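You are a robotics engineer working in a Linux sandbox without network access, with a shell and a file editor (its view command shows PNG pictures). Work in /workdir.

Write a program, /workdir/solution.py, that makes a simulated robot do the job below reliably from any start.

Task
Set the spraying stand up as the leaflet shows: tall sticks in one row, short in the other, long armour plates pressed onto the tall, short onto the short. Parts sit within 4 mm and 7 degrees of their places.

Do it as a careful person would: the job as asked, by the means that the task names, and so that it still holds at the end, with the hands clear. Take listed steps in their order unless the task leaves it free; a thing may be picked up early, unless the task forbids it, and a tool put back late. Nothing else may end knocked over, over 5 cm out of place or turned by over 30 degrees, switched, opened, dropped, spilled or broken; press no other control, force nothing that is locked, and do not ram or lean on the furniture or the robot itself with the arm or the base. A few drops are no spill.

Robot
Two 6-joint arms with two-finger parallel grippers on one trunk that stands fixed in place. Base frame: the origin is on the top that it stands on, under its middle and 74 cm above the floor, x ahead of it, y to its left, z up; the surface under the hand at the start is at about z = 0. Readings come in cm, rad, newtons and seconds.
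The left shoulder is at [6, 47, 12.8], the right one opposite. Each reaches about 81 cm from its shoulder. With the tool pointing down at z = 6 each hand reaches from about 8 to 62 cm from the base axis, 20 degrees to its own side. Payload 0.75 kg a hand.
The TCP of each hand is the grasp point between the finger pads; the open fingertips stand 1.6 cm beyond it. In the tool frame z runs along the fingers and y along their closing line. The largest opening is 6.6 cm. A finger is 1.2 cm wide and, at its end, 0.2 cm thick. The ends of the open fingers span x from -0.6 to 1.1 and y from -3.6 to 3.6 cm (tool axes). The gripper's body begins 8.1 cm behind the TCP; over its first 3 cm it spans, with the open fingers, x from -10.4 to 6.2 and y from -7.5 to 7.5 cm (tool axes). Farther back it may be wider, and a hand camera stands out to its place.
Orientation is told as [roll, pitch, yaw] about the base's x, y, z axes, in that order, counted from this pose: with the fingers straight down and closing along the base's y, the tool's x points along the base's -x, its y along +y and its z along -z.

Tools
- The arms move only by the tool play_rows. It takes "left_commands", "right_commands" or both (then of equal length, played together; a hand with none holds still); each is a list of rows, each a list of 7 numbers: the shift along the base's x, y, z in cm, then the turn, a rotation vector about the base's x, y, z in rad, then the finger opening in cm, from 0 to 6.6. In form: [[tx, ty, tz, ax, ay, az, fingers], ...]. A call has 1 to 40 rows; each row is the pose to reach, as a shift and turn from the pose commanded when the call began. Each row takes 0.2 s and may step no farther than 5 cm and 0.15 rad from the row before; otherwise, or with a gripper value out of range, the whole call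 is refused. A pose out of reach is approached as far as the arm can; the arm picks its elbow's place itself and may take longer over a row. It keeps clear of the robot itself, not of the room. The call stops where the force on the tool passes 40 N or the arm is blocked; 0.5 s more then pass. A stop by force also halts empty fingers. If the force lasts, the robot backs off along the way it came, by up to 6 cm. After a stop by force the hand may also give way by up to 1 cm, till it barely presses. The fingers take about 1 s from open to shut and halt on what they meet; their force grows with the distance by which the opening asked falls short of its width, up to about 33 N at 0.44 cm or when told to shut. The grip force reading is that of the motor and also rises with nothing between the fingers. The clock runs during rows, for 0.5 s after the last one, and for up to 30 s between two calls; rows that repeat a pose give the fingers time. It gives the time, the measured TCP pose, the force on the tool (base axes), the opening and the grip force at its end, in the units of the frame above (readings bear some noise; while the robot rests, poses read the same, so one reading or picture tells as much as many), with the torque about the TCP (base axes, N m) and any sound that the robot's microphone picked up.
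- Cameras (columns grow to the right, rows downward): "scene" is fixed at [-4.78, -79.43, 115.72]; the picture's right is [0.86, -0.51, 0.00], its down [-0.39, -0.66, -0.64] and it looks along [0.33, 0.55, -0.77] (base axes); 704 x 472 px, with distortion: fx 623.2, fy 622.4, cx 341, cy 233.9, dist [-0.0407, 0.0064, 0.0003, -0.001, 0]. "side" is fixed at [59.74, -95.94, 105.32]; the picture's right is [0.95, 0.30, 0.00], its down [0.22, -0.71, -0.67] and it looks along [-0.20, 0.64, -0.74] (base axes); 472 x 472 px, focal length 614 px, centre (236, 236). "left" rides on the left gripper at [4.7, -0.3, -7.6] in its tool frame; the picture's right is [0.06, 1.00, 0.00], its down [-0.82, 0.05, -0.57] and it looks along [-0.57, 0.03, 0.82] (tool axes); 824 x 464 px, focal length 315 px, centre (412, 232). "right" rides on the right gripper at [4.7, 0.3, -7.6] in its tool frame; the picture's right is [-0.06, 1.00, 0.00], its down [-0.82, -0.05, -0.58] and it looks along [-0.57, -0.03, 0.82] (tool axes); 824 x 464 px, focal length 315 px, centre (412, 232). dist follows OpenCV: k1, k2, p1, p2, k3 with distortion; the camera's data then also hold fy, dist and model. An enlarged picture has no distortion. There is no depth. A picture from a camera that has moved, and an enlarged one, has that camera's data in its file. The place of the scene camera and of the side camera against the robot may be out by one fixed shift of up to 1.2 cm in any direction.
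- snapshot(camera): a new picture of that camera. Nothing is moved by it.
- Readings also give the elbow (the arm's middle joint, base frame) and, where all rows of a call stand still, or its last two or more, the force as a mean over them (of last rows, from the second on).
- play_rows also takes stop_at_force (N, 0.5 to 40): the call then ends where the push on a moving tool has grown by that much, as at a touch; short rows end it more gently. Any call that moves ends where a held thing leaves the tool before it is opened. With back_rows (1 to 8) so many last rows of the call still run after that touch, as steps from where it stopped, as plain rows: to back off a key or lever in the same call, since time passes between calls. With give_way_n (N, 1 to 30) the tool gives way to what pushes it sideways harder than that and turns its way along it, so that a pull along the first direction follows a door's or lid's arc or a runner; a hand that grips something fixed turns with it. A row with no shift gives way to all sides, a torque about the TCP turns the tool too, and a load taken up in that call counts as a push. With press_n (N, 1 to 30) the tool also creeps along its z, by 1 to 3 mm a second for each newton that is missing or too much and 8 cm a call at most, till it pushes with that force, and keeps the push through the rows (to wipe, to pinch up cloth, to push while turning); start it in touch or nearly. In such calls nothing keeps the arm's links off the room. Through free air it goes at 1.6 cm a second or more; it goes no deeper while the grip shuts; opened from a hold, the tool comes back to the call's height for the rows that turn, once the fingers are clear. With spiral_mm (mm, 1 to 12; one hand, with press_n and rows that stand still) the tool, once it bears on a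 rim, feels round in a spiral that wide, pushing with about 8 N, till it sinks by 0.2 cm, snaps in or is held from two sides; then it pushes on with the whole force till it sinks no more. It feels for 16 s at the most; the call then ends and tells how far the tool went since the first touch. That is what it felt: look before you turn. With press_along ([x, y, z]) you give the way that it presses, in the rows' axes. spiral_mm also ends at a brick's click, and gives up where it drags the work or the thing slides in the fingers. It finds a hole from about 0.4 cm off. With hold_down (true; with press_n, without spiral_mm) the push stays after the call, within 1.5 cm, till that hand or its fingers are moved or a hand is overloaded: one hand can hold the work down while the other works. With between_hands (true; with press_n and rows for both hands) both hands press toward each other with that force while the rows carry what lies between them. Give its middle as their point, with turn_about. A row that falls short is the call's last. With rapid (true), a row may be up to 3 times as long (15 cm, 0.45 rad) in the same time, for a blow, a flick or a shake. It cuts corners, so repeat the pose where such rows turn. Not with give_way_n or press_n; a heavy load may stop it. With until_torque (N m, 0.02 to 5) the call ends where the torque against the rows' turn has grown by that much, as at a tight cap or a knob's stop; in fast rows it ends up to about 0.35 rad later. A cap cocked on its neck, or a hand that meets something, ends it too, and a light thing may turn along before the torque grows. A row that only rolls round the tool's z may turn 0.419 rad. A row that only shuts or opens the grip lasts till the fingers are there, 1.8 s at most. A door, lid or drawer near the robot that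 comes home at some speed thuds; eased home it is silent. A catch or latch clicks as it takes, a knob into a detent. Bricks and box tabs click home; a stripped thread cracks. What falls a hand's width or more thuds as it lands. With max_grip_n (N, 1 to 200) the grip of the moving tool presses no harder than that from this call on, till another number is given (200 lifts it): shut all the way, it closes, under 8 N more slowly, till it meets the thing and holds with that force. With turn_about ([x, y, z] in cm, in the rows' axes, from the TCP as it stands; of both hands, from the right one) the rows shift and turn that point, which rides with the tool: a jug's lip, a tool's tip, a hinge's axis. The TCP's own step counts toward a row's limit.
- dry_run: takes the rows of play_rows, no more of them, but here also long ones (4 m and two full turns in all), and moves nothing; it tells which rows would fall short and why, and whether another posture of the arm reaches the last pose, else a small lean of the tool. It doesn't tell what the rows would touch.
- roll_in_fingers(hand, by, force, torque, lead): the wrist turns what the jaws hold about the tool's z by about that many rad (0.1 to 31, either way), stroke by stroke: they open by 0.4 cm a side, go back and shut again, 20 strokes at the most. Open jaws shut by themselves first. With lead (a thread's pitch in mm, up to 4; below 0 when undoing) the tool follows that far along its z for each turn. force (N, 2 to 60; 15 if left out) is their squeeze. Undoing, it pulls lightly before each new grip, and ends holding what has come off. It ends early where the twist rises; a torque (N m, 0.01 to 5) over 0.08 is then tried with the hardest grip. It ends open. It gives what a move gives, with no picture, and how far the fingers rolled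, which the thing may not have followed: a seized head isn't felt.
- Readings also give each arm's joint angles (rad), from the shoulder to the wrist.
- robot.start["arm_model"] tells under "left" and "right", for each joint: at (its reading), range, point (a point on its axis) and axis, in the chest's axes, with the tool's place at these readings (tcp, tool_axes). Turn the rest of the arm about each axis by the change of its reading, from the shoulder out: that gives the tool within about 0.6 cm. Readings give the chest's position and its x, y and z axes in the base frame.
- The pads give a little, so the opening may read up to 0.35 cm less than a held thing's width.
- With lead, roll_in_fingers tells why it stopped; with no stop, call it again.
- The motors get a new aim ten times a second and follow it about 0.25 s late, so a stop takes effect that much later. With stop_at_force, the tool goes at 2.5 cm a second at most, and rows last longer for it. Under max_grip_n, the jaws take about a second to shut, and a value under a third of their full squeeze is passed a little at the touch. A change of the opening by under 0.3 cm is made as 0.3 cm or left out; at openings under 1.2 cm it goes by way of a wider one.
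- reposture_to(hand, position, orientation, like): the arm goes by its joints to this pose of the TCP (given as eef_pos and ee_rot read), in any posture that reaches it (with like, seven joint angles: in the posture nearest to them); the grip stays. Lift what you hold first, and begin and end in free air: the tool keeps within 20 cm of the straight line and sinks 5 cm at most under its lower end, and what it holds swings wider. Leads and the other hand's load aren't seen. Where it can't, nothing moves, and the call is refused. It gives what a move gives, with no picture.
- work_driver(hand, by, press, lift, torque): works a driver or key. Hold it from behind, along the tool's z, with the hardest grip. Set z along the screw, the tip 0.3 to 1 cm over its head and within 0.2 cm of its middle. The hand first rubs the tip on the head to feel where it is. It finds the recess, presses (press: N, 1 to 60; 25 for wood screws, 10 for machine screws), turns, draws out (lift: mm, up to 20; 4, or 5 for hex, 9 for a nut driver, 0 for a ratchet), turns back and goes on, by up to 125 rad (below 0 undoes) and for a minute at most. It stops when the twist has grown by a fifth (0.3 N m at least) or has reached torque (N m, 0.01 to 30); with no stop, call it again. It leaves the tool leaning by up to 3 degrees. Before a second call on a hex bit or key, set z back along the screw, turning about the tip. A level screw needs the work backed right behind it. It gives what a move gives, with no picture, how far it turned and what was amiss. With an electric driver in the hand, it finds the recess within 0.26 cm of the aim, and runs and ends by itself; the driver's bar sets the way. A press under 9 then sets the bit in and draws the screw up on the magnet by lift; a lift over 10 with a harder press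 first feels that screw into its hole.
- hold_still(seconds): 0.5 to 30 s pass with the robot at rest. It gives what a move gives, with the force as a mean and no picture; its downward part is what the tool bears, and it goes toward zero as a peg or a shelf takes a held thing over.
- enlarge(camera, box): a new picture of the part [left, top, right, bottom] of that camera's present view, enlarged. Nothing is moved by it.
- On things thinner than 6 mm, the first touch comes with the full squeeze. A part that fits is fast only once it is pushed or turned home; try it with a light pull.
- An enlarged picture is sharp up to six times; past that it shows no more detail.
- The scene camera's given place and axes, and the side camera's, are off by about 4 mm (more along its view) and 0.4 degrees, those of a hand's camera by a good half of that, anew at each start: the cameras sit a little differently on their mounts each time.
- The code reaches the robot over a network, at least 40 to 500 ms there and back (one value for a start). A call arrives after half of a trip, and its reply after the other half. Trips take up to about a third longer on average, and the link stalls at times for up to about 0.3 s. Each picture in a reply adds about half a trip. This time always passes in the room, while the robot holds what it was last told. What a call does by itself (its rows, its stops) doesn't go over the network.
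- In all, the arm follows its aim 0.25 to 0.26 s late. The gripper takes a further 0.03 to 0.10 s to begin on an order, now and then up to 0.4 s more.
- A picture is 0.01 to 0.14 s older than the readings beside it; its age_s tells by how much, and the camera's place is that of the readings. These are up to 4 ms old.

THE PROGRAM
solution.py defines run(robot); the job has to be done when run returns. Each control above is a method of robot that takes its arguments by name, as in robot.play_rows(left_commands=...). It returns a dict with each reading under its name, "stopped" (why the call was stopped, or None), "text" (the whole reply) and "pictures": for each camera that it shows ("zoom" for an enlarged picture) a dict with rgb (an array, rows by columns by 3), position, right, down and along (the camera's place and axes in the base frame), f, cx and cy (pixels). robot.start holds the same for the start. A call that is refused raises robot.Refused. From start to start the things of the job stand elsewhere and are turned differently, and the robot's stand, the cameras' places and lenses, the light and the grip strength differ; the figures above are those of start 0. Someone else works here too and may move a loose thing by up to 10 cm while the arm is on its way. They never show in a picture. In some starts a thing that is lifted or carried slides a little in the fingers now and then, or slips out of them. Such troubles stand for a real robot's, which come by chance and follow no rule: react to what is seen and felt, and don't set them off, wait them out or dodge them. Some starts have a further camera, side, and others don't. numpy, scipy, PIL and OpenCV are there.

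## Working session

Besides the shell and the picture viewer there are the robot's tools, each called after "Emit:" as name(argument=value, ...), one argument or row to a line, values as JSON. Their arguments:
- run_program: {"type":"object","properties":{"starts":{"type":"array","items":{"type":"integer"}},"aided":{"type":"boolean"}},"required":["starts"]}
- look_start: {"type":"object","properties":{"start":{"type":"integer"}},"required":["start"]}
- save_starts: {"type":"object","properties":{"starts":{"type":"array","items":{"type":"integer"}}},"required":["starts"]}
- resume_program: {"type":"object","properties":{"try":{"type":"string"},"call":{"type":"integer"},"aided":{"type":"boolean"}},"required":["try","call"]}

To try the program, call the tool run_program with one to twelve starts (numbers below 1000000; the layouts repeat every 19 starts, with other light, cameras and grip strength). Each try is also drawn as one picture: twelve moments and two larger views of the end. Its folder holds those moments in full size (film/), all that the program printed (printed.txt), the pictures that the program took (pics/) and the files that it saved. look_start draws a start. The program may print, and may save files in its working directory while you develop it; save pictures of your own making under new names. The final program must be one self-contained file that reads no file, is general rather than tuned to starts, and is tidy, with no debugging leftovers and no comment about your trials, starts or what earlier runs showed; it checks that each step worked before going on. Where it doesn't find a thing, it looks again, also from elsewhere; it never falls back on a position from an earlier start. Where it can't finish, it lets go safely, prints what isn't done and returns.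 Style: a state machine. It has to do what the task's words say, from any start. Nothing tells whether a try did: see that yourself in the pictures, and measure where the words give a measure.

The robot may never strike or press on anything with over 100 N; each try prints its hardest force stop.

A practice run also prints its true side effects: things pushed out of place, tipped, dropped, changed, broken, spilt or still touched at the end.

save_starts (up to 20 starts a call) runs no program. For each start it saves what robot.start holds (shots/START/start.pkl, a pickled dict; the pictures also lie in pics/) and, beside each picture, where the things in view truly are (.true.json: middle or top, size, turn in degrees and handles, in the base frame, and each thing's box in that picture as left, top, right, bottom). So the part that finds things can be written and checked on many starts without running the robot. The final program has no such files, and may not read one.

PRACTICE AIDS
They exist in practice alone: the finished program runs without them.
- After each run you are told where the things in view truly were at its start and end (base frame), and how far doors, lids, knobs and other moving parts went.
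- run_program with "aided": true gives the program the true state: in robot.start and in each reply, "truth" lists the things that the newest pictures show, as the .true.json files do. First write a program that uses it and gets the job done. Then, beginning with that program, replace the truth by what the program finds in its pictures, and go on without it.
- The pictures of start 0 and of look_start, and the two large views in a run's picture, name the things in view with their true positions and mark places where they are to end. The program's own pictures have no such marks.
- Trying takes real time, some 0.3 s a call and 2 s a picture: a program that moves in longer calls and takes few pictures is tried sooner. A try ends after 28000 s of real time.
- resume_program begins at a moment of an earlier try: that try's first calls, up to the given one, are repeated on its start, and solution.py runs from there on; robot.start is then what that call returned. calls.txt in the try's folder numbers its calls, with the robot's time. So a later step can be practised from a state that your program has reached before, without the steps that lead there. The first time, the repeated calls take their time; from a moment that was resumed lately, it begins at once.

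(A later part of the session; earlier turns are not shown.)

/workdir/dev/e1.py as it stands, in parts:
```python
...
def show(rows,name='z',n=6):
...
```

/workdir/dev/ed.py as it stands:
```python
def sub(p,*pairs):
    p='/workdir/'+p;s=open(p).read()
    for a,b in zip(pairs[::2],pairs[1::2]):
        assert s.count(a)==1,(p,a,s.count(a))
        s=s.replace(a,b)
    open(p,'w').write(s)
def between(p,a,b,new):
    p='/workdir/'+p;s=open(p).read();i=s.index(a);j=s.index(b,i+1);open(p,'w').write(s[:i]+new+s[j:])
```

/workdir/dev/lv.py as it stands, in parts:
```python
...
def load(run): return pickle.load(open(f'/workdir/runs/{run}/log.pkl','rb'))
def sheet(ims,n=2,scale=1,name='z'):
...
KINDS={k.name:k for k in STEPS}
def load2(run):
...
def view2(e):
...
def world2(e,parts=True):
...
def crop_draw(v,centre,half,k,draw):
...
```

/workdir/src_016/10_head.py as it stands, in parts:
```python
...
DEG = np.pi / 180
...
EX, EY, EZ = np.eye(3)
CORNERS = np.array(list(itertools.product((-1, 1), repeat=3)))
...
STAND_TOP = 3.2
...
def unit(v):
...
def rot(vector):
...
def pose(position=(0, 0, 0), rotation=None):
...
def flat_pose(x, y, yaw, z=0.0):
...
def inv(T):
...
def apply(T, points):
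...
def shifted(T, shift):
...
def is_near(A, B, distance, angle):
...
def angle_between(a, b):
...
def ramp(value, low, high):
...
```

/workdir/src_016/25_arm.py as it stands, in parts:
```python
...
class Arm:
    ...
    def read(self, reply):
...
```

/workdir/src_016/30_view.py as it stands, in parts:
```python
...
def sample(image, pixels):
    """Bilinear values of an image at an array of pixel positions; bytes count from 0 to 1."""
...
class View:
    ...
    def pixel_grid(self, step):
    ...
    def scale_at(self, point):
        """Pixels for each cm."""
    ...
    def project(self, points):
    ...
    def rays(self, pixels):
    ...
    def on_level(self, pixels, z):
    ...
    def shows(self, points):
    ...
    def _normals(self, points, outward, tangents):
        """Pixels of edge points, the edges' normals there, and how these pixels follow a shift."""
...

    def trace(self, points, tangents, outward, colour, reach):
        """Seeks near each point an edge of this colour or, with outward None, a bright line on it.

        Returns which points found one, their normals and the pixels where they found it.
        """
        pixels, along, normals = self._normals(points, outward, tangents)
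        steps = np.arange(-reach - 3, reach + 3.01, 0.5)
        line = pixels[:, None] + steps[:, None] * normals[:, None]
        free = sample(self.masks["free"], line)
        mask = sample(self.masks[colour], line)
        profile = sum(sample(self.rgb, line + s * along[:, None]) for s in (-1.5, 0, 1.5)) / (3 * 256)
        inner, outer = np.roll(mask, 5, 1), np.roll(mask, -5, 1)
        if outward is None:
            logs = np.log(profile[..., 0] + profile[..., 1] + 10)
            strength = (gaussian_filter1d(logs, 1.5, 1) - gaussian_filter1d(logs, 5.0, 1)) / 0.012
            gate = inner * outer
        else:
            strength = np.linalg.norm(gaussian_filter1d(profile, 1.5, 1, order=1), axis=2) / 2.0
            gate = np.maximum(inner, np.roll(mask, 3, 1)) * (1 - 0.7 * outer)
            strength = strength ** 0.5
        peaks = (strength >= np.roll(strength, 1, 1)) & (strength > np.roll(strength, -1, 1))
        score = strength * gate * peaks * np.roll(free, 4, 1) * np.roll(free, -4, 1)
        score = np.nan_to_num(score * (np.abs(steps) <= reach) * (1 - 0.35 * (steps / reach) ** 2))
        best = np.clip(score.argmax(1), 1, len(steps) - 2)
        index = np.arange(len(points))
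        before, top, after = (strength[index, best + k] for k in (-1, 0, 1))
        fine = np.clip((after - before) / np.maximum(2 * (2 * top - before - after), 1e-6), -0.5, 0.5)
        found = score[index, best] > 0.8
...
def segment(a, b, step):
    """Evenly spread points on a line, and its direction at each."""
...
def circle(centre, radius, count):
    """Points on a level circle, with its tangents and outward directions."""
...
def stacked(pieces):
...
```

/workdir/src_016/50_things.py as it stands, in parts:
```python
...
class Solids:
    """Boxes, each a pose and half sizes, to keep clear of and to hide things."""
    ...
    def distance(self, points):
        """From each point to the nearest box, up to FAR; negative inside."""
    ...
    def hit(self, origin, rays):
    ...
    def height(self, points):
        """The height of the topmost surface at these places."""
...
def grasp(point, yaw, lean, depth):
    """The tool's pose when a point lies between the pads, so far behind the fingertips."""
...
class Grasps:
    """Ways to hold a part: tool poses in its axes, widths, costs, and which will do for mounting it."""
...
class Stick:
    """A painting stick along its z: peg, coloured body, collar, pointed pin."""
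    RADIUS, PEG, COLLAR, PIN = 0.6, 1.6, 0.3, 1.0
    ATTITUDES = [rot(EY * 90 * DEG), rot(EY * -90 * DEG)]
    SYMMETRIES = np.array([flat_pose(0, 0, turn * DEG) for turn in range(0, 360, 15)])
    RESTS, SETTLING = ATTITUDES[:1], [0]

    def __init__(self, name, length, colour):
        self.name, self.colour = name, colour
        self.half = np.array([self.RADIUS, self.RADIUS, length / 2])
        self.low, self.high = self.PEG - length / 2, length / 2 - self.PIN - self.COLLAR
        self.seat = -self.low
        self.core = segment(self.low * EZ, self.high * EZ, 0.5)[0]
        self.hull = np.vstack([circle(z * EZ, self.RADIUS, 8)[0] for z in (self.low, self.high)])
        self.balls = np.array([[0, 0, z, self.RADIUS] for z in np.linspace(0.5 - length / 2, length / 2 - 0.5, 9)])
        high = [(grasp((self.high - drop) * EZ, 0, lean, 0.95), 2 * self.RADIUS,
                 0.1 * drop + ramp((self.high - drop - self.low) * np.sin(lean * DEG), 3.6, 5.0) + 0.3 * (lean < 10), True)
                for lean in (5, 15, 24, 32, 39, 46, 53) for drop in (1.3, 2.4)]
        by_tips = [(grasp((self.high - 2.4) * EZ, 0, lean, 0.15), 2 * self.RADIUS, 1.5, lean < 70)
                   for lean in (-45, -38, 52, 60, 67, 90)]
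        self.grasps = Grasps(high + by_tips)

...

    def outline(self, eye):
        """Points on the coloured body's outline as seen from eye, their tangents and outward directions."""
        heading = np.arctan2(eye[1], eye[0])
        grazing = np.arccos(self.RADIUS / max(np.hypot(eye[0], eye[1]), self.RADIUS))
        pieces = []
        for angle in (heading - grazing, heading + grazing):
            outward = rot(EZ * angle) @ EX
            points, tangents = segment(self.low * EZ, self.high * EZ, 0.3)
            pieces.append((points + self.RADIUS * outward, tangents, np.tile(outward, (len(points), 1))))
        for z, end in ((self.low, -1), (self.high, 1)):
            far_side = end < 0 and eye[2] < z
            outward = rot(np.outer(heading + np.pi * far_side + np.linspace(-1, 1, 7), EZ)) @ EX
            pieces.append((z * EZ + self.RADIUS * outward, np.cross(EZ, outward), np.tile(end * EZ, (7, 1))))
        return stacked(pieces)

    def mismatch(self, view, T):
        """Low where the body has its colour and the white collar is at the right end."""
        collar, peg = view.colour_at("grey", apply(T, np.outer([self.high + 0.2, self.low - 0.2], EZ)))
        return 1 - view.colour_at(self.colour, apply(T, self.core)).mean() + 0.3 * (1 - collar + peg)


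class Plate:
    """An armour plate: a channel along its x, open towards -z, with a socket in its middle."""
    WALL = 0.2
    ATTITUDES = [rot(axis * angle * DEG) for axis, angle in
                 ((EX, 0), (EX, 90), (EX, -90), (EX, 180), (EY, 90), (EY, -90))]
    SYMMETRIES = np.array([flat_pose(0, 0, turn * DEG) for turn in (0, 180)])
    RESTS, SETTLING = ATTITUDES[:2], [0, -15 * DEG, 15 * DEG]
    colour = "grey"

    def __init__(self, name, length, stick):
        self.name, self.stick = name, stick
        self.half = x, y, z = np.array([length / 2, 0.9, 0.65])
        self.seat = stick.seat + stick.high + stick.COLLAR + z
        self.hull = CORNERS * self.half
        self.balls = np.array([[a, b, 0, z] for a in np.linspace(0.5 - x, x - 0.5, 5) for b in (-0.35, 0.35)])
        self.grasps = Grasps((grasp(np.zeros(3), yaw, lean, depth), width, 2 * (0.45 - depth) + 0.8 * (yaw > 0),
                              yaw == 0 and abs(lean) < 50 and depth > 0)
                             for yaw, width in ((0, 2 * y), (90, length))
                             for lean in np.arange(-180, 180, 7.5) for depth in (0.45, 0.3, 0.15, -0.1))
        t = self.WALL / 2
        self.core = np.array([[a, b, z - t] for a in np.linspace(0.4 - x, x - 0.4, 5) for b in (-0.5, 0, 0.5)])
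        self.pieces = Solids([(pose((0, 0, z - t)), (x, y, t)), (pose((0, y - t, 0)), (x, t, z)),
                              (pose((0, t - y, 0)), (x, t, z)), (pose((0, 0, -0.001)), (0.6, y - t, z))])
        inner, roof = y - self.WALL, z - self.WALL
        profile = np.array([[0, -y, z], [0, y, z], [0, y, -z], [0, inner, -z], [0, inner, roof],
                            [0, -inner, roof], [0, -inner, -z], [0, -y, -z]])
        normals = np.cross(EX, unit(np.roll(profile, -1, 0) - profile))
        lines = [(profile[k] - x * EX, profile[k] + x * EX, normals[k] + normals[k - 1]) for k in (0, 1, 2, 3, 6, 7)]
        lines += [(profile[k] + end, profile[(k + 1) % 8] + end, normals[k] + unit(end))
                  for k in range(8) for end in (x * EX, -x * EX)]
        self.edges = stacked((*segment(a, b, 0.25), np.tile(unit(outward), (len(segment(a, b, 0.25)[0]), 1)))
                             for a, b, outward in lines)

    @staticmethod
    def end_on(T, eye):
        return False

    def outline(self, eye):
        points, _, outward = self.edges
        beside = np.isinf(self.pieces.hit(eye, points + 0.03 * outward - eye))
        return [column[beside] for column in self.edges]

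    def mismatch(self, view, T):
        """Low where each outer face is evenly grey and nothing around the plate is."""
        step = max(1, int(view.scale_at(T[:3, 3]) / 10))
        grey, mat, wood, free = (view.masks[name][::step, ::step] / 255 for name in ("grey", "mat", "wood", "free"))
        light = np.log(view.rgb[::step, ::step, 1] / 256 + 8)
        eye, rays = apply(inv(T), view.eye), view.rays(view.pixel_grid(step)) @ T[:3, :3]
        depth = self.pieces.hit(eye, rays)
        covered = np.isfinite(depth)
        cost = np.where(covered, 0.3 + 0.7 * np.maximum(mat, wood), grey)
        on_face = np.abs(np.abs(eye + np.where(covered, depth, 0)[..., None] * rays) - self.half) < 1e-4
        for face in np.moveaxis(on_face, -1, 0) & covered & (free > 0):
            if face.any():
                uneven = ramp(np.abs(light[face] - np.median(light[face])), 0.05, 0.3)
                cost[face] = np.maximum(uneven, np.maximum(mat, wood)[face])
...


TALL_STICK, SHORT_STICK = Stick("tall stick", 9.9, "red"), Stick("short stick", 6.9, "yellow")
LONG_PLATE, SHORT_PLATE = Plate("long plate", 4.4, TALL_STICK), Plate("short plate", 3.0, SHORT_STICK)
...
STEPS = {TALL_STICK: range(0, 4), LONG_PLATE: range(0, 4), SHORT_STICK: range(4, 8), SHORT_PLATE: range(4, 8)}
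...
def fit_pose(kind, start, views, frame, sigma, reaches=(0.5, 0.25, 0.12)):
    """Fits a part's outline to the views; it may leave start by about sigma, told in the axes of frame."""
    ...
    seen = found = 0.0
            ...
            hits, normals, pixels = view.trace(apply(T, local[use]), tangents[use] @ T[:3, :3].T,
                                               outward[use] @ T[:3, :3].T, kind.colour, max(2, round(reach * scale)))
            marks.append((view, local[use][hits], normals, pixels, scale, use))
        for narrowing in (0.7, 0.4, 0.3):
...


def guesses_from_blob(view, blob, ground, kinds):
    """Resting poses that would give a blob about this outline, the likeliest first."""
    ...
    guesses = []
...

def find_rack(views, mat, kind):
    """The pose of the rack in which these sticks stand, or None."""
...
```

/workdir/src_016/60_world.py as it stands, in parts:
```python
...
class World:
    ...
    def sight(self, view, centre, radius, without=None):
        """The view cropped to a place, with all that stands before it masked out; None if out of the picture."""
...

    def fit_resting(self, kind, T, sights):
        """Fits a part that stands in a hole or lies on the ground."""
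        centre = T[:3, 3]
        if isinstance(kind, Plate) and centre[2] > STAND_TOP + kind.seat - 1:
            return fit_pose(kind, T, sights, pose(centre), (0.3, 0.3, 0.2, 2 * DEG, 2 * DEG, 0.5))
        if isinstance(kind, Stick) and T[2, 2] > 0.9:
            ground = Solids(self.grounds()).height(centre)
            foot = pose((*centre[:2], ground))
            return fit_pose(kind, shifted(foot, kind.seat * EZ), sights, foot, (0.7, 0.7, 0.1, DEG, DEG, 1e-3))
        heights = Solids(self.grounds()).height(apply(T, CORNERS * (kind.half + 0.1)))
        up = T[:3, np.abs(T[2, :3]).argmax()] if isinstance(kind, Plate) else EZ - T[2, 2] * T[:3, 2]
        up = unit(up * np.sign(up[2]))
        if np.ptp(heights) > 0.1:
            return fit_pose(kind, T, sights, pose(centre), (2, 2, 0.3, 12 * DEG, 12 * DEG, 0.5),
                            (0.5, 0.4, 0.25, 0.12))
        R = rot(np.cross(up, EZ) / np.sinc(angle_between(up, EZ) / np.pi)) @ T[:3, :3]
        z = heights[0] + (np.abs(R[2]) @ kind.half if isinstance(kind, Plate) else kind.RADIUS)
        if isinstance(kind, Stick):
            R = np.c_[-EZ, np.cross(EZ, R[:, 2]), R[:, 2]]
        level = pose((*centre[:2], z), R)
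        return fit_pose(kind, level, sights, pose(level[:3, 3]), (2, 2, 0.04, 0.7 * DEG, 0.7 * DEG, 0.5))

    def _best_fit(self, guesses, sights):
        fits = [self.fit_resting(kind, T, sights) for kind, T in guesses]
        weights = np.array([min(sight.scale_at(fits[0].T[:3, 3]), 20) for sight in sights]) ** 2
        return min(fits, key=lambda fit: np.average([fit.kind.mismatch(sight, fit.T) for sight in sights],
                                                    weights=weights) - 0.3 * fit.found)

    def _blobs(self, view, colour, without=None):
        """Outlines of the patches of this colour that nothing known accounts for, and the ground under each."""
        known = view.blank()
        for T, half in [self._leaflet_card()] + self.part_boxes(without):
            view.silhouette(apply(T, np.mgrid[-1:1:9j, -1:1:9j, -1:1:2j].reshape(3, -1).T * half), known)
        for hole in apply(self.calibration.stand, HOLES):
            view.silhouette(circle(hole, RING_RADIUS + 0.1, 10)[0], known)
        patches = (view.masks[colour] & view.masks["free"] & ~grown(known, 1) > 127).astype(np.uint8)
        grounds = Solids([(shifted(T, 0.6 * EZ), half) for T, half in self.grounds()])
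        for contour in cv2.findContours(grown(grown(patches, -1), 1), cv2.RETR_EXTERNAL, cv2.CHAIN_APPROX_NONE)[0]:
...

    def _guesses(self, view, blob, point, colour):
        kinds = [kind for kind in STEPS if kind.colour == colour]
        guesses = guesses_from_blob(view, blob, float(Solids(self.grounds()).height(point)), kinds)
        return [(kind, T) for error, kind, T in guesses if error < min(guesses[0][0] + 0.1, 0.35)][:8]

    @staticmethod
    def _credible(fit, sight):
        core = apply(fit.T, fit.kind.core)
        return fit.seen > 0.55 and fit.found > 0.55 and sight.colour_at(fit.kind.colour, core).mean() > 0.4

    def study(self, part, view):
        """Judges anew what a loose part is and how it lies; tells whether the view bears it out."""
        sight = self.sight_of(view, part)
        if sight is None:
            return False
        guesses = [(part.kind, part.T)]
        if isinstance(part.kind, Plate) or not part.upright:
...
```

```bash
cd /workdir/dev; python3 - <<'E'
from ed import *
sub('src/30_view.py',
'''    def trace(self, points, tangents, outward, colour, reach):
        """Seeks near each point an edge of this colour or, with outward None, a bright line on it.

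        Returns which points found one, their normals and the pixels where they found it.
''','''    def contrast(self, points, tangents, reach):
        """How plainly, from 0 to 1, the picture has an edge within reach of each point."""
        pixels, _, normals = self._normals(points, None, tangents)
        line = pixels[:, None] + np.arange(-reach - 1.5, reach + 1.6, 0.5)[:, None] * normals[:, None]
        logs = np.log(sample(self.rgb, line) / 256 + 12)
        return ramp(np.linalg.norm(logs[:, 6:] - logs[:, :-6], axis=2).max(1), 0.1, 0.35)

    def trace(self, points, tangents, outward, colour, reach, stray=0.0):
        """Seeks near each point an edge of this colour or, with outward None, a bright line on it.

        An edge of any other colour counts by the share stray.
        Returns which points found one, their normals and the pixels where they found it.
''',
'''            gate = np.maximum(inner, np.roll(mask, 3, 1)) * (1 - 0.7 * outer)
''','''            gate = np.maximum(np.maximum(inner, np.roll(mask, 3, 1)) * (1 - 0.7 * outer), stray)
''')
between('src/50_things.py','class Plate:','TALL_STICK, SHORT','''class Plate:
    """An armour plate: a channel along its x, open towards -z, with a round socket in its middle."""
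    WALL, SOCKET = 0.2, 0.66
    ATTITUDES = [rot(axis * angle * DEG) for axis, angle in
                 ((EX, 0), (EX, 90), (EX, -90), (EX, 180), (EY, 90), (EY, -90))]
    SYMMETRIES = np.array([flat_pose(0, 0, turn * DEG) for turn in (0, 180)])
    RESTS, SETTLING = ATTITUDES[:2], [0, -15 * DEG, 15 * DEG]
    STRAY = 0.6
    colour = "grey"

    def __init__(self, name, length, stick):
        self.name, self.stick = name, stick
        self.half = x, y, z = np.array([length / 2, 0.9, 0.65])
        self.seat = stick.seat + stick.high + stick.COLLAR + z
        self.hull = CORNERS * self.half
        self.balls = np.array([[a, b, 0, z] for a in np.linspace(0.5 - x, x - 0.5, 5) for b in (-0.35, 0.35)])
        self.grasps = Grasps((grasp(np.zeros(3), yaw, lean, depth), width, 2 * (0.45 - depth) + 0.8 * (yaw > 0),
                              yaw == 0 and abs(lean) < 50 and depth > 0)
                             for yaw, width in ((0, 2 * y), (90, length))
                             for lean in np.arange(-180, 180, 7.5) for depth in (0.45, 0.3, 0.15, -0.1))
        t, inner, roof = self.WALL / 2, y - self.WALL, z - self.WALL
        self.pieces = Solids([(pose((0, 0, z - t)), (x, y, t)), (pose((0, y - t, 0)), (x, t, z)),
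                              (pose((0, t - y, 0)), (x, t, z))]
                             + [(flat_pose(0, 0, turn * DEG), (0.95 * self.SOCKET, 0.25, z)) for turn in (0, 45, -45)])
        profile = np.array([[0, -y, z], [0, y, z], [0, y, -z], [0, inner, -z], [0, inner, roof],
                            [0, -inner, roof], [0, -inner, -z], [0, -y, -z]])
        normals = np.cross(EX, unit(np.roll(profile, -1, 0) - profile))
        lines = [(profile[k] - x * EX, profile[k] + x * EX, normals[k] + normals[k - 1], k < 2)
                 for k in (0, 1, 2, 3, 6, 7)]
        lines += [(profile[k] + end, profile[(k + 1) % 8] + end, normals[k] + unit(end), k in CREASES)
                  for k in range(8) for end in (x * EX, -x * EX)]
        pieces = [(*circle(-z * EZ, radius, 14)[:2], np.tile(-EZ, (14, 1)), np.zeros(14, bool))
                  for radius in (self.SOCKET, 0.35)]
        for a, b, outward, crease in lines:
            points, tangents = segment(a, b, 0.25)
            pieces.append((points, tangents, np.tile(unit(outward), (len(points), 1)), np.full(len(points), crease)))
        *self.edges, self.creases = stacked(pieces)

    @staticmethod
    def end_on(T, eye):
        return False

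    def core(self, T):
        """Points on the face that lies uppermost, where the light shows its colour."""
        axis = np.abs(T[2, :3]).argmax()
        points = np.mgrid[-0.8:0.8:5j, -0.6:0.6:3j, -0.6:0.6:3j].reshape(3, -1).T
        points[:, axis] = np.sign(T[2, axis])
        return apply(T, points * self.half)

    def _clear(self, eye):
        """For each edge point, how far beyond it the sight goes on, as a share of its distance."""
        points, _, outward = self.edges
        return self.pieces.hit(eye, points + 0.03 * outward - eye) - 1

    def outline(self, eye):
        """Points on the outline and the outer creases as seen from eye, their tangents and outward directions."""
        beyond = self._clear(eye)
        return [column[np.isinf(beyond) | (self.creases & (beyond > 0))] for column in self.edges]

    def mismatch(self, view, T):
        """Low where the edges that should show do so, the plate covers no ground and nothing round it is grey."""
        scale, eye = view.scale_at(T[:3, 3]), apply(inv(T), view.eye)
        step = max(1, int(scale / 10))
        grey, mat, wood, dark, free = (view.masks[name][::step, ::step] / 255
                                       for name in ("grey", "mat", "wood", "dark", "free"))
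        covered = np.isfinite(self.pieces.hit(eye, view.rays(view.pixel_grid(step)) @ T[:3, :3]))
        area = np.sum(np.where(covered, np.maximum(mat, wood) * (1 - dark), grey) * free) * (step / scale) ** 2
        points, tangents = (column[self._clear(eye) > 0] for column in self.edges[:2])
        points, tangents = apply(T, points), tangents @ T[:3, :3].T
        lengths = np.linalg.norm(view.project(points + 0.25 * tangents) - view.project(points), axis=1) / scale
        plain = view.contrast(points, tangents, round(0.02 * scale))
        return area / 8 + K_EDGE * np.nansum((C_EDGE - plain) * lengths * view.shows(points))


''')
sub('src/50_things.py','class Plate:','import os\nK_EDGE,C_EDGE,CREASES=eval(os.environ.get("P","0.04,0.6,(0,1,7)"))\nclass Plate:',
'''        self.core = segment(self.low * EZ, self.high * EZ, 0.5)[0]
''','',
'''    RESTS, SETTLING = ATTITUDES[:1], [0]
''','''    RESTS, SETTLING = ATTITUDES[:1], [0]
    STRAY = 0.0
''',
'''    def outline(self, eye):
        """Points on the coloured body's''','''    def core(self, T):
        return apply(T, segment(self.low * EZ, self.high * EZ, 0.5)[0])

    def outline(self, eye):
        """Points on the coloured body's''',
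'apply(T, self.core)).mean() + 0.3','self.core(T)).mean() + 0.3',
'''kind.colour, max(2, round(reach * scale)))''','''kind.colour,
                                               max(2, round(reach * scale)), kind.STRAY)''')
import re
p='/workdir/src/60_world.py';s=open(p).read()
s=re.sub(r'apply\(([\w.]+), ([\w.]*kind)\.core\)',r'\2.core(\1)',s);open(p,'w').write(s)
E
grep -n "core" ../src/*.py | cut -c1-170; ./build.sh; for P in "0.04,0.6,()" "0.04,0.6,(0,)" "0.04,0.6,(0,1,7)"; do export P; python3 e2.py; done
```

```text
../src/30_view.py:185:        score = strength * gate * peaks * np.roll(free, 4, 1) * np.roll(free, -4, 1)
../src/30_view.py:186:        score = np.nan_to_num(score * (np.abs(steps) <= reach) * (1 - 0.35 * (steps / reach) ** 2))
../src/30_view.py:187:        best = np.clip(score.argmax(1), 1, len(steps) - 2)
../src/30_view.py:191:        found = score[index, best] > 0.8
../src/40_locate.py:46:        scores = cv2.filter2D(contrast, -1, kernel / np.abs(kernel).sum(), borderType=cv2.BORDER_CONSTANT)
../src/40_locate.py:47:        if scores.max() > best[0]:
../src/40_locate.py:48:            best = scores.max(), flat_pose(*(np.unravel_index(scores.argmax(), scores.shape) + low * scale) / scale, yaw)
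../src/50_things.py:80:    def core(self, T):
../src/50_things.py:101:        return 1 - view.colour_at(self.colour, self.core(T)).mean() + 0.3 * (1 - collar + peg)
../src/50_things.py:148:    def core(self, T):
../src/50_things.py:289:            score = sample(votes, (apply(rack, RACK_HOLES)[:, :2] - low)[:, ::-1] * scale).mean()
../src/50_things.py:290:            best = max(best, (score, rack), key=lambda entry: entry[0])
../src/50_things.py:307:        scores = cv2.filter2D(contrast, -1, kernel / np.abs(kernel).sum(), borderType=cv2.BORDER_CONSTANT)
../src/50_things.py:308:        if scores.max() > best[0]:
../src/50_things.py:309:            best = scores.max(), flat_pose(*(np.unravel_index(scores.argmax(), scores.shape) + low * scale) / scale, yaw)
../src/60_world.py:129:        shown = sight is not None and sight.shows(part.kind.core(part.T)).mean() > 0.7
../src/60_world.py:187:        core = fit.kind.core(fit.T)
../src/60_world.py:188:        return fit.seen > 0.55 and fit.found > 0.55 and sight.colour_at(fit.kind.colour, core).mean() > 0.4
../src/60_world.py:223:        if sight.colour_at(part.kind.colour, part.kind.core(seat)).mean() < 0.3:
../src/60_world.py:236:            if sight.colour_at(part.kind.colour, part.kind.core(part.T)).mean() < 0.15:
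../src/60_world.py:243:                if sight is not None and sight.colour_at(kind.colour, kind.core(place.T)).mean() > 0.6:
../src/60_world.py:269:        apart = Solids(self.part_boxes() + self.fixtures()).distance(fit.kind.core(fit.T)).min() > -0.1
../src/70_plan.py:280:                score = np.sum(worth[k] * (solids.hit(eye, points - eye) > 0.95))
../src/70_plan.py:281:                best = max(best, (score, (arm, poses[k])), key=lambda entry: entry[0])
0 209 ok 1.0 found [0.71 0.8  0.91 0.96] mean [-0.03  0.03  0.07  0.07 -0.05] sd [ 0.09  0.11  0.09 12.65  0.36] p98 [0.26 0.2  0.23 8.58 0.76]
1 209 ok 1.0 found [0.69 0.78 0.91 0.96] mean [-0.04  0.03  0.09  0.43 -0.05] sd [ 0.1   0.11  0.13 12.83  0.38] p98 [ 0.33  0.2   0.28 11.28  0.87]
repeat p90 [0.04 0.01 0.08 0.24 2.92 0.12] max [ 0.2   0.67  0.79 23.46 11.31  0.31]
0 209 ok 1.0 found [0.68 0.77 0.88 0.94] mean [-0.03  0.03  0.08  0.29 -0.05] sd [ 0.09  0.11  0.08 12.67  0.36] p98 [0.26 0.2  0.23 9.22 0.75]
1 209 ok 1.0 found [0.67 0.77 0.88 0.94] mean [-0.04  0.03  0.09  0.68 -0.05] sd [ 0.11  0.11  0.14 12.91  0.37] p98 [ 0.34  0.2   0.33 17.57  0.75]
repeat p90 [0.04 0.01 0.09 0.29 3.56 0.12] max [ 0.69  0.67  0.8  23.46 34.97  0.68]
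0 209 ok 1.0 found [0.68 0.77 0.88 0.94] mean [-0.03  0.03  0.08  0.29 -0.05] sd [ 0.09  0.11  0.08 12.67  0.36] p98 [0.26 0.2  0.23 9.22 0.75]
1 209 ok 1.0 found [0.67 0.77 0.88 0.94] mean [-0.04  0.03  0.09  0.68 -0.05] sd [ 0.11  0.11  0.14 12.91  0.37] p98 [ 0.34  0.2   0.33 17.57  0.75]
repeat p90 [0.04 0.01 0.09 0.29 3.56 0.12] max [ 0.69  0.67  0.8  23.46 34.97  0.68]
```

```bash
cd /workdir/dev; python3 - <<'E'
from ed import *
sub('src/50_things.py','K_EDGE,C_EDGE,CREASES=eval(os.environ.get("P","0.04,0.6,(0,1,7)"))','K_EDGE,C_EDGE=eval(os.environ.get("P","0.04,0.6"))','k in CREASES)','False)')
between('src/50_things.py','def guesses_from_blob','def find_rack','''def guesses_from_blob(view, blob, ground, tilt, kinds):
    """Poses on the ground, tilted so, that would give a blob about this outline: each with its error."""
    directions = circle(np.zeros(3), 1, 16)[0][:, :2]
    extent = (blob @ directions.T).max(0) + 0.5
    middle = (blob.min(0) + blob.max(0)) / 2
    turns = tilt @ rot(np.outer(np.arange(0, 180, 6) * DEG, EZ))
    for kind in kinds:
        for attitude in kind.ATTITUDES:
            rotations = turns @ attitude
            heights = ground + np.abs(rotations[:, 2]) @ kind.half
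            centres = np.array([view.on_level(middle, z) for z in heights])
            upper = kind.hull[kind.hull @ attitude[2] > 0]
            for hull in [kind.hull] + [upper] * isinstance(kind, Plate):
                gaps = extent - (view.project(hull @ rotations.swapaxes(1, 2) + centres[:, None]) @ directions.T).max(1)
                shifts = gaps @ directions / 8
                errors = np.nan_to_num(np.abs(gaps - shifts @ directions.T).mean(1), nan=1e3)
                k = errors.argmin()
                T = pose(view.on_level(middle + shifts[k], heights[k]), rotations[k])
                yield errors[k] / view.scale_at(centres[k]), kind, T


''')
between('src/60_world.py','    def fit_resting','    def _blobs','''    def fit_resting(self, kind, T, sights):
        """Fits a part that is mounted, stands in a hole, lies on the ground or leans on an edge."""
        centre, grounds = T[:3, 3], Solids(self.grounds())
        if isinstance(kind, Plate) and centre[2] > STAND_TOP + kind.seat - 1:
            return fit_pose(kind, T, sights, pose(centre), (0.3, 0.3, 0.2, 2 * DEG, 2 * DEG, 0.5))
        if isinstance(kind, Stick) and T[2, 2] > 0.9:
            foot = pose((*centre[:2], grounds.height(centre)))
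            return fit_pose(kind, shifted(foot, kind.seat * EZ), sights, foot, (0.7, 0.7, 0.1, DEG, DEG, 1e-3))
        levels = grounds.height(apply(T, CORNERS * (kind.half + 0.3)))
        ground = levels[np.abs(levels - centre[2] + kind.depth(T)).argmin()]
        level = pose(centre, kind.levelled(T[:3, :3]))
        leaning = np.ptp(levels) > 0.1 and not is_near(T, level, 1, 6 * DEG)
        T, give = (T, 7 * DEG) if leaning else (level, 0.7 * DEG)
        for _ in range(1 + leaning):
            T = shifted(T, (ground + kind.depth(T) - T[2, 3]) * EZ)
            fit = fit_pose(kind, T, sights, pose(T[:3, 3]), (2, 2, 0.04 + 0.06 * leaning, give, give, 0.5))
            T = fit.T
        return fit

    def _is_borne(self, fit):
        """Whether a loose part could rest like that: not sunk in the ground, and with something under its middle."""
        if fit.T[2, 3] > STAND_TOP + fit.kind.seat - 1 or (isinstance(fit.kind, Stick) and fit.T[2, 2] > 0.9):
            return True
        points = apply(fit.T, np.mgrid[-1:1:9j, -1:1:5j, -1:1:9j].reshape(3, -1).T * fit.kind.half)
        gaps = Solids(self.grounds()).distance(points)
        feet = points[gaps < 0.3, :2] - fit.T[:2, 3]
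        return gaps.min() > -0.35 and len(feet) > 0 and (feet @ circle(np.zeros(3), 1, 8)[0][:, :2].T).max(0).min() > -0.3

    def _best_fit(self, guesses, sights):
        """The likeliest of these guesses, fitted; the first one has a small start on the others."""
        fits = [self.fit_resting(kind, T, sights) for kind, T in guesses]
        weights = np.array([min(sight.scale_at(fits[0].T[:3, 3]), 20) for sight in sights]) ** 2
        costs = [np.average([fit.kind.mismatch(sight, fit.T) for sight in sights], weights=weights)
                 - K_FOUND * fit.found + 0.3 * (not self._is_borne(fit)) + K_ODD * fit.kind.oddness(fit.T) for fit in fits]
        return fits[np.argmin(costs)]

''')
between('src/60_world.py','    def _guesses','    @staticmethod','''    def _guesses(self, view, blob, point, colour):
        """The likeliest kinds and poses for a blob: flat on each level near it, or leaning from one to another."""
        kinds = [kind for kind in STEPS if kind.colour == colour]
        ring, _, outward = circle(point, 2.2, 24)
        levels = Solids(self.grounds()).height(ring).round(1)
        supports = [(level, np.eye(3)) for level in np.unique(levels)]
        if len(supports) > 1:
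            axis = unit(np.cross(levels @ outward, EZ))
            supports += [(levels.min(), rot(axis * lean * DEG)) for lean in (13, 27)]
        guesses = []
        for ground, tilt in supports:
            ranked = sorted(guesses_from_blob(view, blob, ground, tilt, kinds), key=lambda guess: guess[0])
            guesses += [guess for guess in ranked if guess[0] < ranked[0][0] + 0.1][:8]
        return [(kind, T) for error, kind, T in guesses if error < 0.35]

''')
sub('src/50_things.py','K_EDGE,C_EDGE=eval(os.environ.get("P","0.04,0.6"))','K_EDGE,C_EDGE,K_FOUND,K_ODD=eval(os.environ.get("P","0.04,0.6,0.3,0.03"))',
'''    def core(self, T):
        return apply(T, segment''','''    def depth(self, T):
        """How far it reaches down from its middle."""
        return max(abs(T[2, 2]) * self.half[2], 0.7 * abs(T[2, 2]) * self.half[2] + self.RADIUS)

    @staticmethod
    def levelled(R):
        axis = unit(R[:, 2] * [1, 1, 0])
        return np.c_[-EZ, np.cross(EZ, axis), axis]

    @staticmethod
    def oddness(T):
        return 0.0

    def core(self, T):
        return apply(T, segment''',
'''    def core(self, T):
        """Points on the face''','''    def depth(self, T):
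        return np.abs(T[2, :3]) @ self.half

    @staticmethod
    def levelled(R):
        """The nearest attitude in which it lies flat on one of its faces."""
        up = R[:, np.abs(R[2]).argmax()]
        up = up * np.sign(up[2])
        return rot(np.cross(up, EZ) / np.sinc(angle_between(up, EZ) / np.pi)) @ R

    @staticmethod
    def oddness(T):
        """How seldom a plate lies so."""
        return float(T[2, 2] < 0.99) + float(T[2, 2] < -0.5) + 2.0 * (abs(T[2, 0]) > 0.7)

    def core(self, T):
        """Points on the face''')
E
./build.sh; unset P; time python3 e1.py; cat > e3.py <<'E'
from e1 import *
R=pickle.load(open('/workdir/v/e1.pkl','rb'));rng=np.random.default_rng(0)
def pick(f,n): x=[r for r in R if f(r)];return [x[i] for i in rng.permutation(len(x))[:n]]
show((pick(lambda r:r[2]=='phantom',int(sys.argv[1]))+pick(lambda r:r[2]=='miss' and r[3]>9,int(sys.argv[2]))+pick(lambda r:r[2] in('kind','att','pose') and r[3]>9,int(sys.argv[3])))[:30])
E
python3 e3.py 12 6 12
```

```text
6 9 flat {'kind': 1, 'miss': 4, 'ok': 12}
6 9 tilt {}
6 9 side {'ok': 2, 'pose': 1}
6 9 ph {'phantom': 3}
9 14 flat {'kind': 7, 'ok': 59, 'miss': 2, 'pose': 2, 'att': 2}
9 14 tilt {'ok': 1}
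9 14 side {'kind': 1, 'ok': 6, 'pose': 1}
9 14 ph {'phantom': 13}
14 99 flat {'ok': 205, 'att': 2, 'kind': 2, 'pose': 2}
14 99 tilt {'att': 2, 'ok': 6}
14 99 side {'ok': 57, 'miss': 4, 'att': 1}
14 99 ph {'phantom': 18}
{('t2', (27.7, -5.2, 1.7)): (1, 4), ('t2', (24.5, 0.0, 1.7)): (1, 3), ('t2', (24.4, 4.9, 1.7)): (0, 7), ('t5', (47.1, 38.3, 0.9)): (7, 7), ('t5', (47.0, 17.8, 0.9)): (0, 3), ('t5', (50.1, 25.5, 0.9)): (0, 1), ('t5', (50.3, 25.9, 0.9)): (0, 1), ('t5', (22.6, 0.1, 1.7)): (0, 5), ('t9', (47.0, -1.7, 0.9)): (3, 2), ('t9', (13.7, -30.7, 0.9)): (13, 4)}
real	1m54.279s
user	3m42.755s
sys	0m3.371s
```

View /workdir/v/z.png

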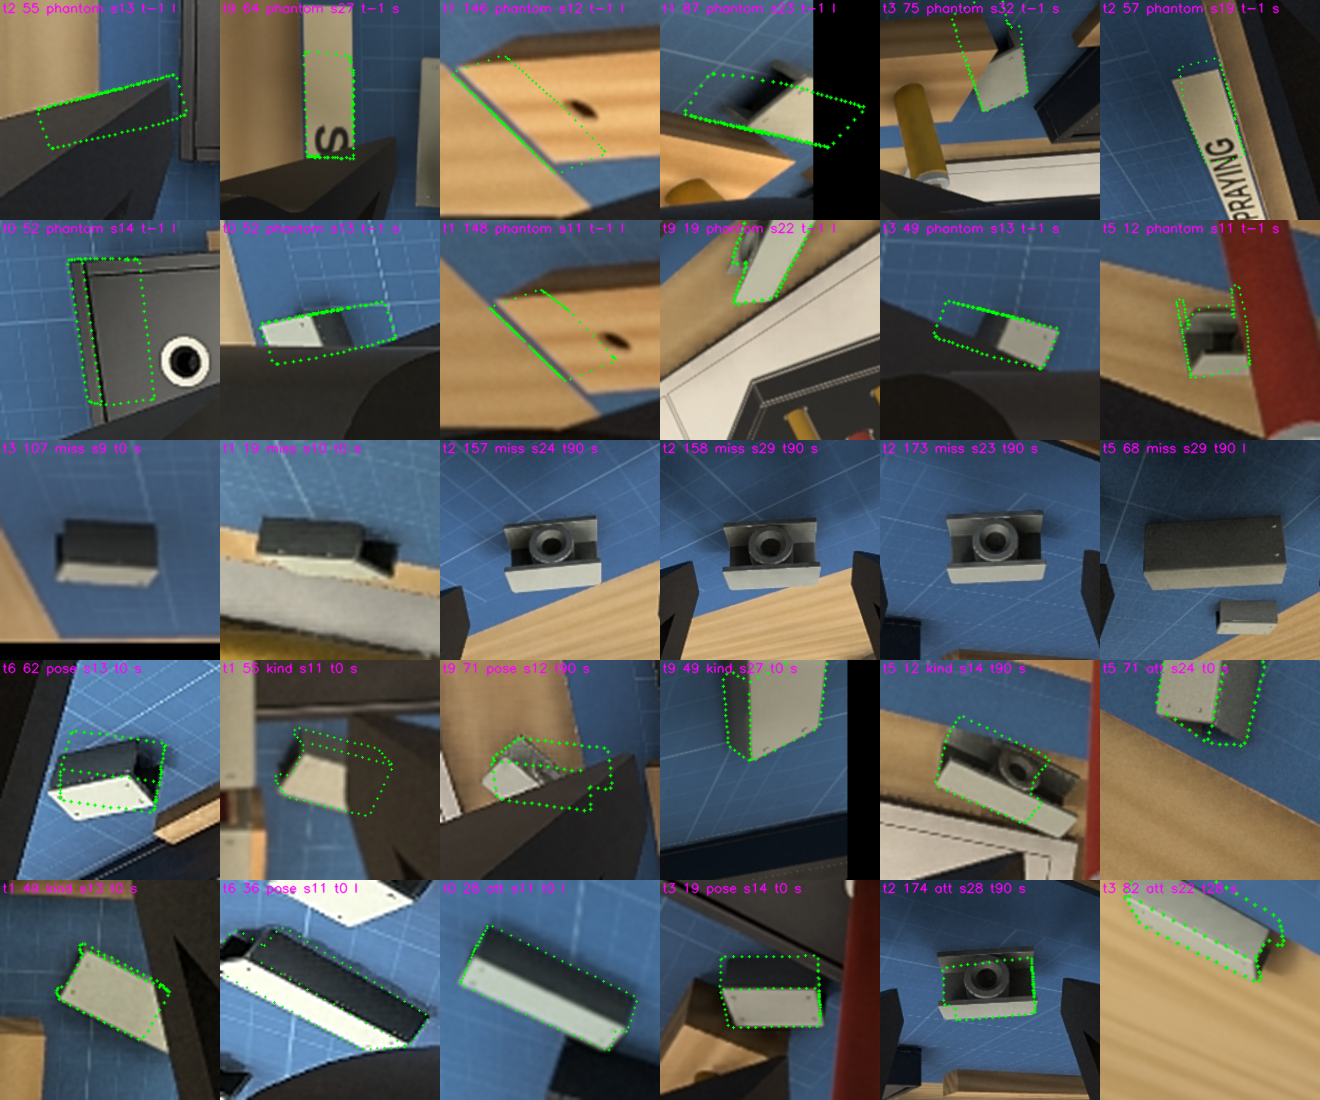

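```bash
cd /workdir/dev; cat > e4.py <<'E'
from e1 import *
R=pickle.load(open('/workdir/v/e1.pkl','rb'));ims=[];C={}
TRUE={(27.7,-5.2):'-',(24.5,0.0):'-',(24.4,4.9):'-',(47.1,38.3):'-',(47.0,-1.7):'?',(13.7,-30.7):'+',(22.6,0.1):'-',(47.0,17.8):'-'}
for run,i,r,sc,tilt,c,k,T in R:
    if r in('ok+','ok-') and TRUE.get(c[:2],r[2])!=r[2]:
        C.setdefault(run,None);C[run]=C[run] or load2(run);e=C[run][i];v=view2(e);w=world2(e,False);kind=KINDS[k];s=w.sight(v,T[:3,3],3.);out=[]
        for U in(T,T@pose(rotation=rot(EX*np.pi))):
            f=w.fit_resting(kind,U,[s]);out.append('%.2f/%.2f'%(kind.mismatch(s,f.T),f.found))
        h=int(3.0*sc);im=cv2.resize(crop_draw(v,T[:3,3],h,max(1,round(110/h)),lambda d:None),(220,220))
        op=(T[:3,2]@(v.eye-T[:3,3]))<0
        cv2.putText(im,f'{run[-1]} {i} {r} {"open" if op else "shut"}',(2,12),0,0.42,(255,0,255),1,cv2.LINE_AA);cv2.putText(im,' '.join(out),(2,26),0,0.42,(255,0,255),1,cv2.LINE_AA);ims.append(im)
sheet(ims[:18],6)
E
python3 e4.py
```

```text
(no output)
```

View /workdir/v/z.png

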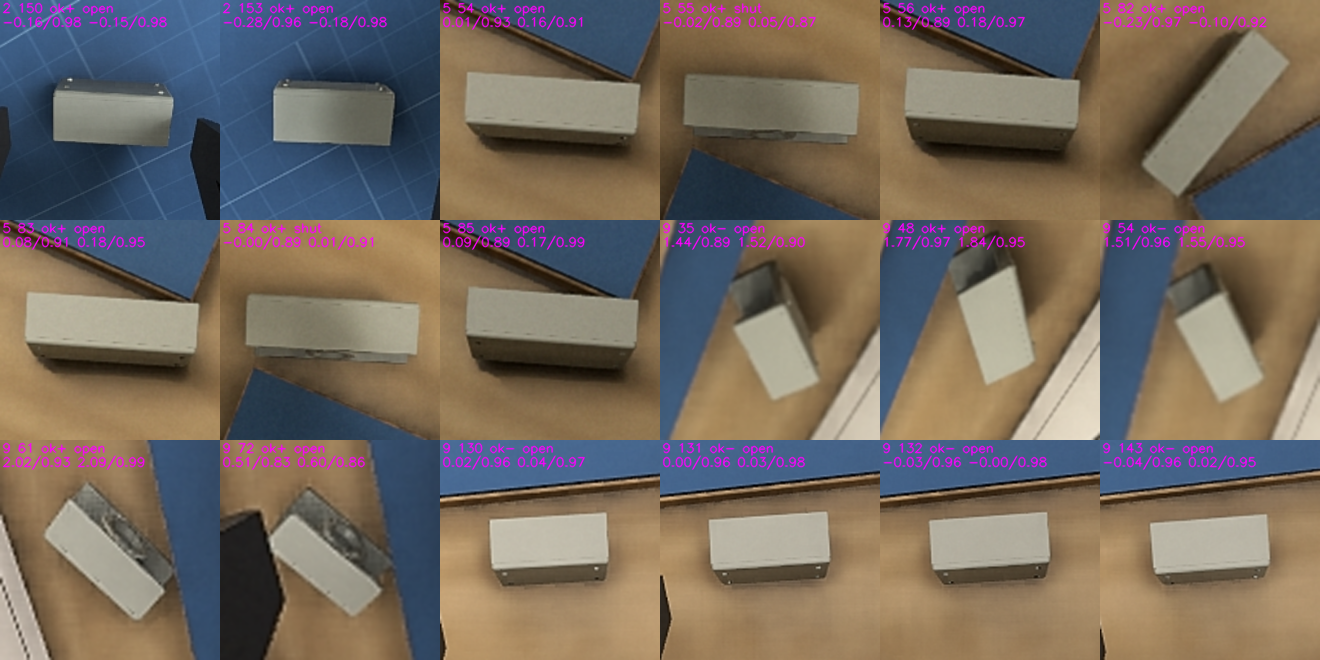

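```bash
cd /workdir; ls; ls src dev; wc -l src/*.py; cat dev/build.sh
```

```text
__pycache__
dev
pics
runs
shots
solution.py
src
src_016
start0
v
dev:
a1.py
a10.py
a11.py
a12.py
a13.py
a14.py
a15.py
a16.py
a17.py
a18.py
a19.py
a2.py
a20.py
a21.py
a22.py
a3.py
a4.py
a5.py
a6.py
a7.py
a8.py
a9.py
b1.py
b2.py
b3.py
b4.py
b5.py
b6.py
b7.py
base.py
build.sh
c1.py
c10.py
c11.py
c12.py
c13.py
c2.py
c3.py
c4.py
c5.py
c6.py
c7.py
c8.py
c9.py
d1.py
d2.py
d3.py
d4.py
d5.py
d6.py
d7.py
dbg.py
e1.py
e2.py
e3.py
e4.py
ed.py
lib.py
lv.py
m1.py
stop.py
t1.py
ut.py
x0.py
x1.py
x1r.py
x2r.py
x3r.py
x_self.py
zz.py

src:
10_head.py
20_kin.py
25_arm.py
30_view.py
40_locate.py
50_things.py
60_world.py
70_plan.py
80_hold.py
90_job.py
   140 src/10_head.py
   116 src/20_kin.py
   210 src/25_arm.py
   217 src/30_view.py
   173 src/40_locate.py
   341 src/50_things.py
   291 src/60_world.py
   284 src/70_plan.py
    90 src/80_hold.py
   472 src/90_job.py
  2334 total
#!/bin/bash
cd /workdir; cat src/*.py > dev/lib.py; cat src/*.py "$@" > solution.py; python3 -m py_compile solution.py
```

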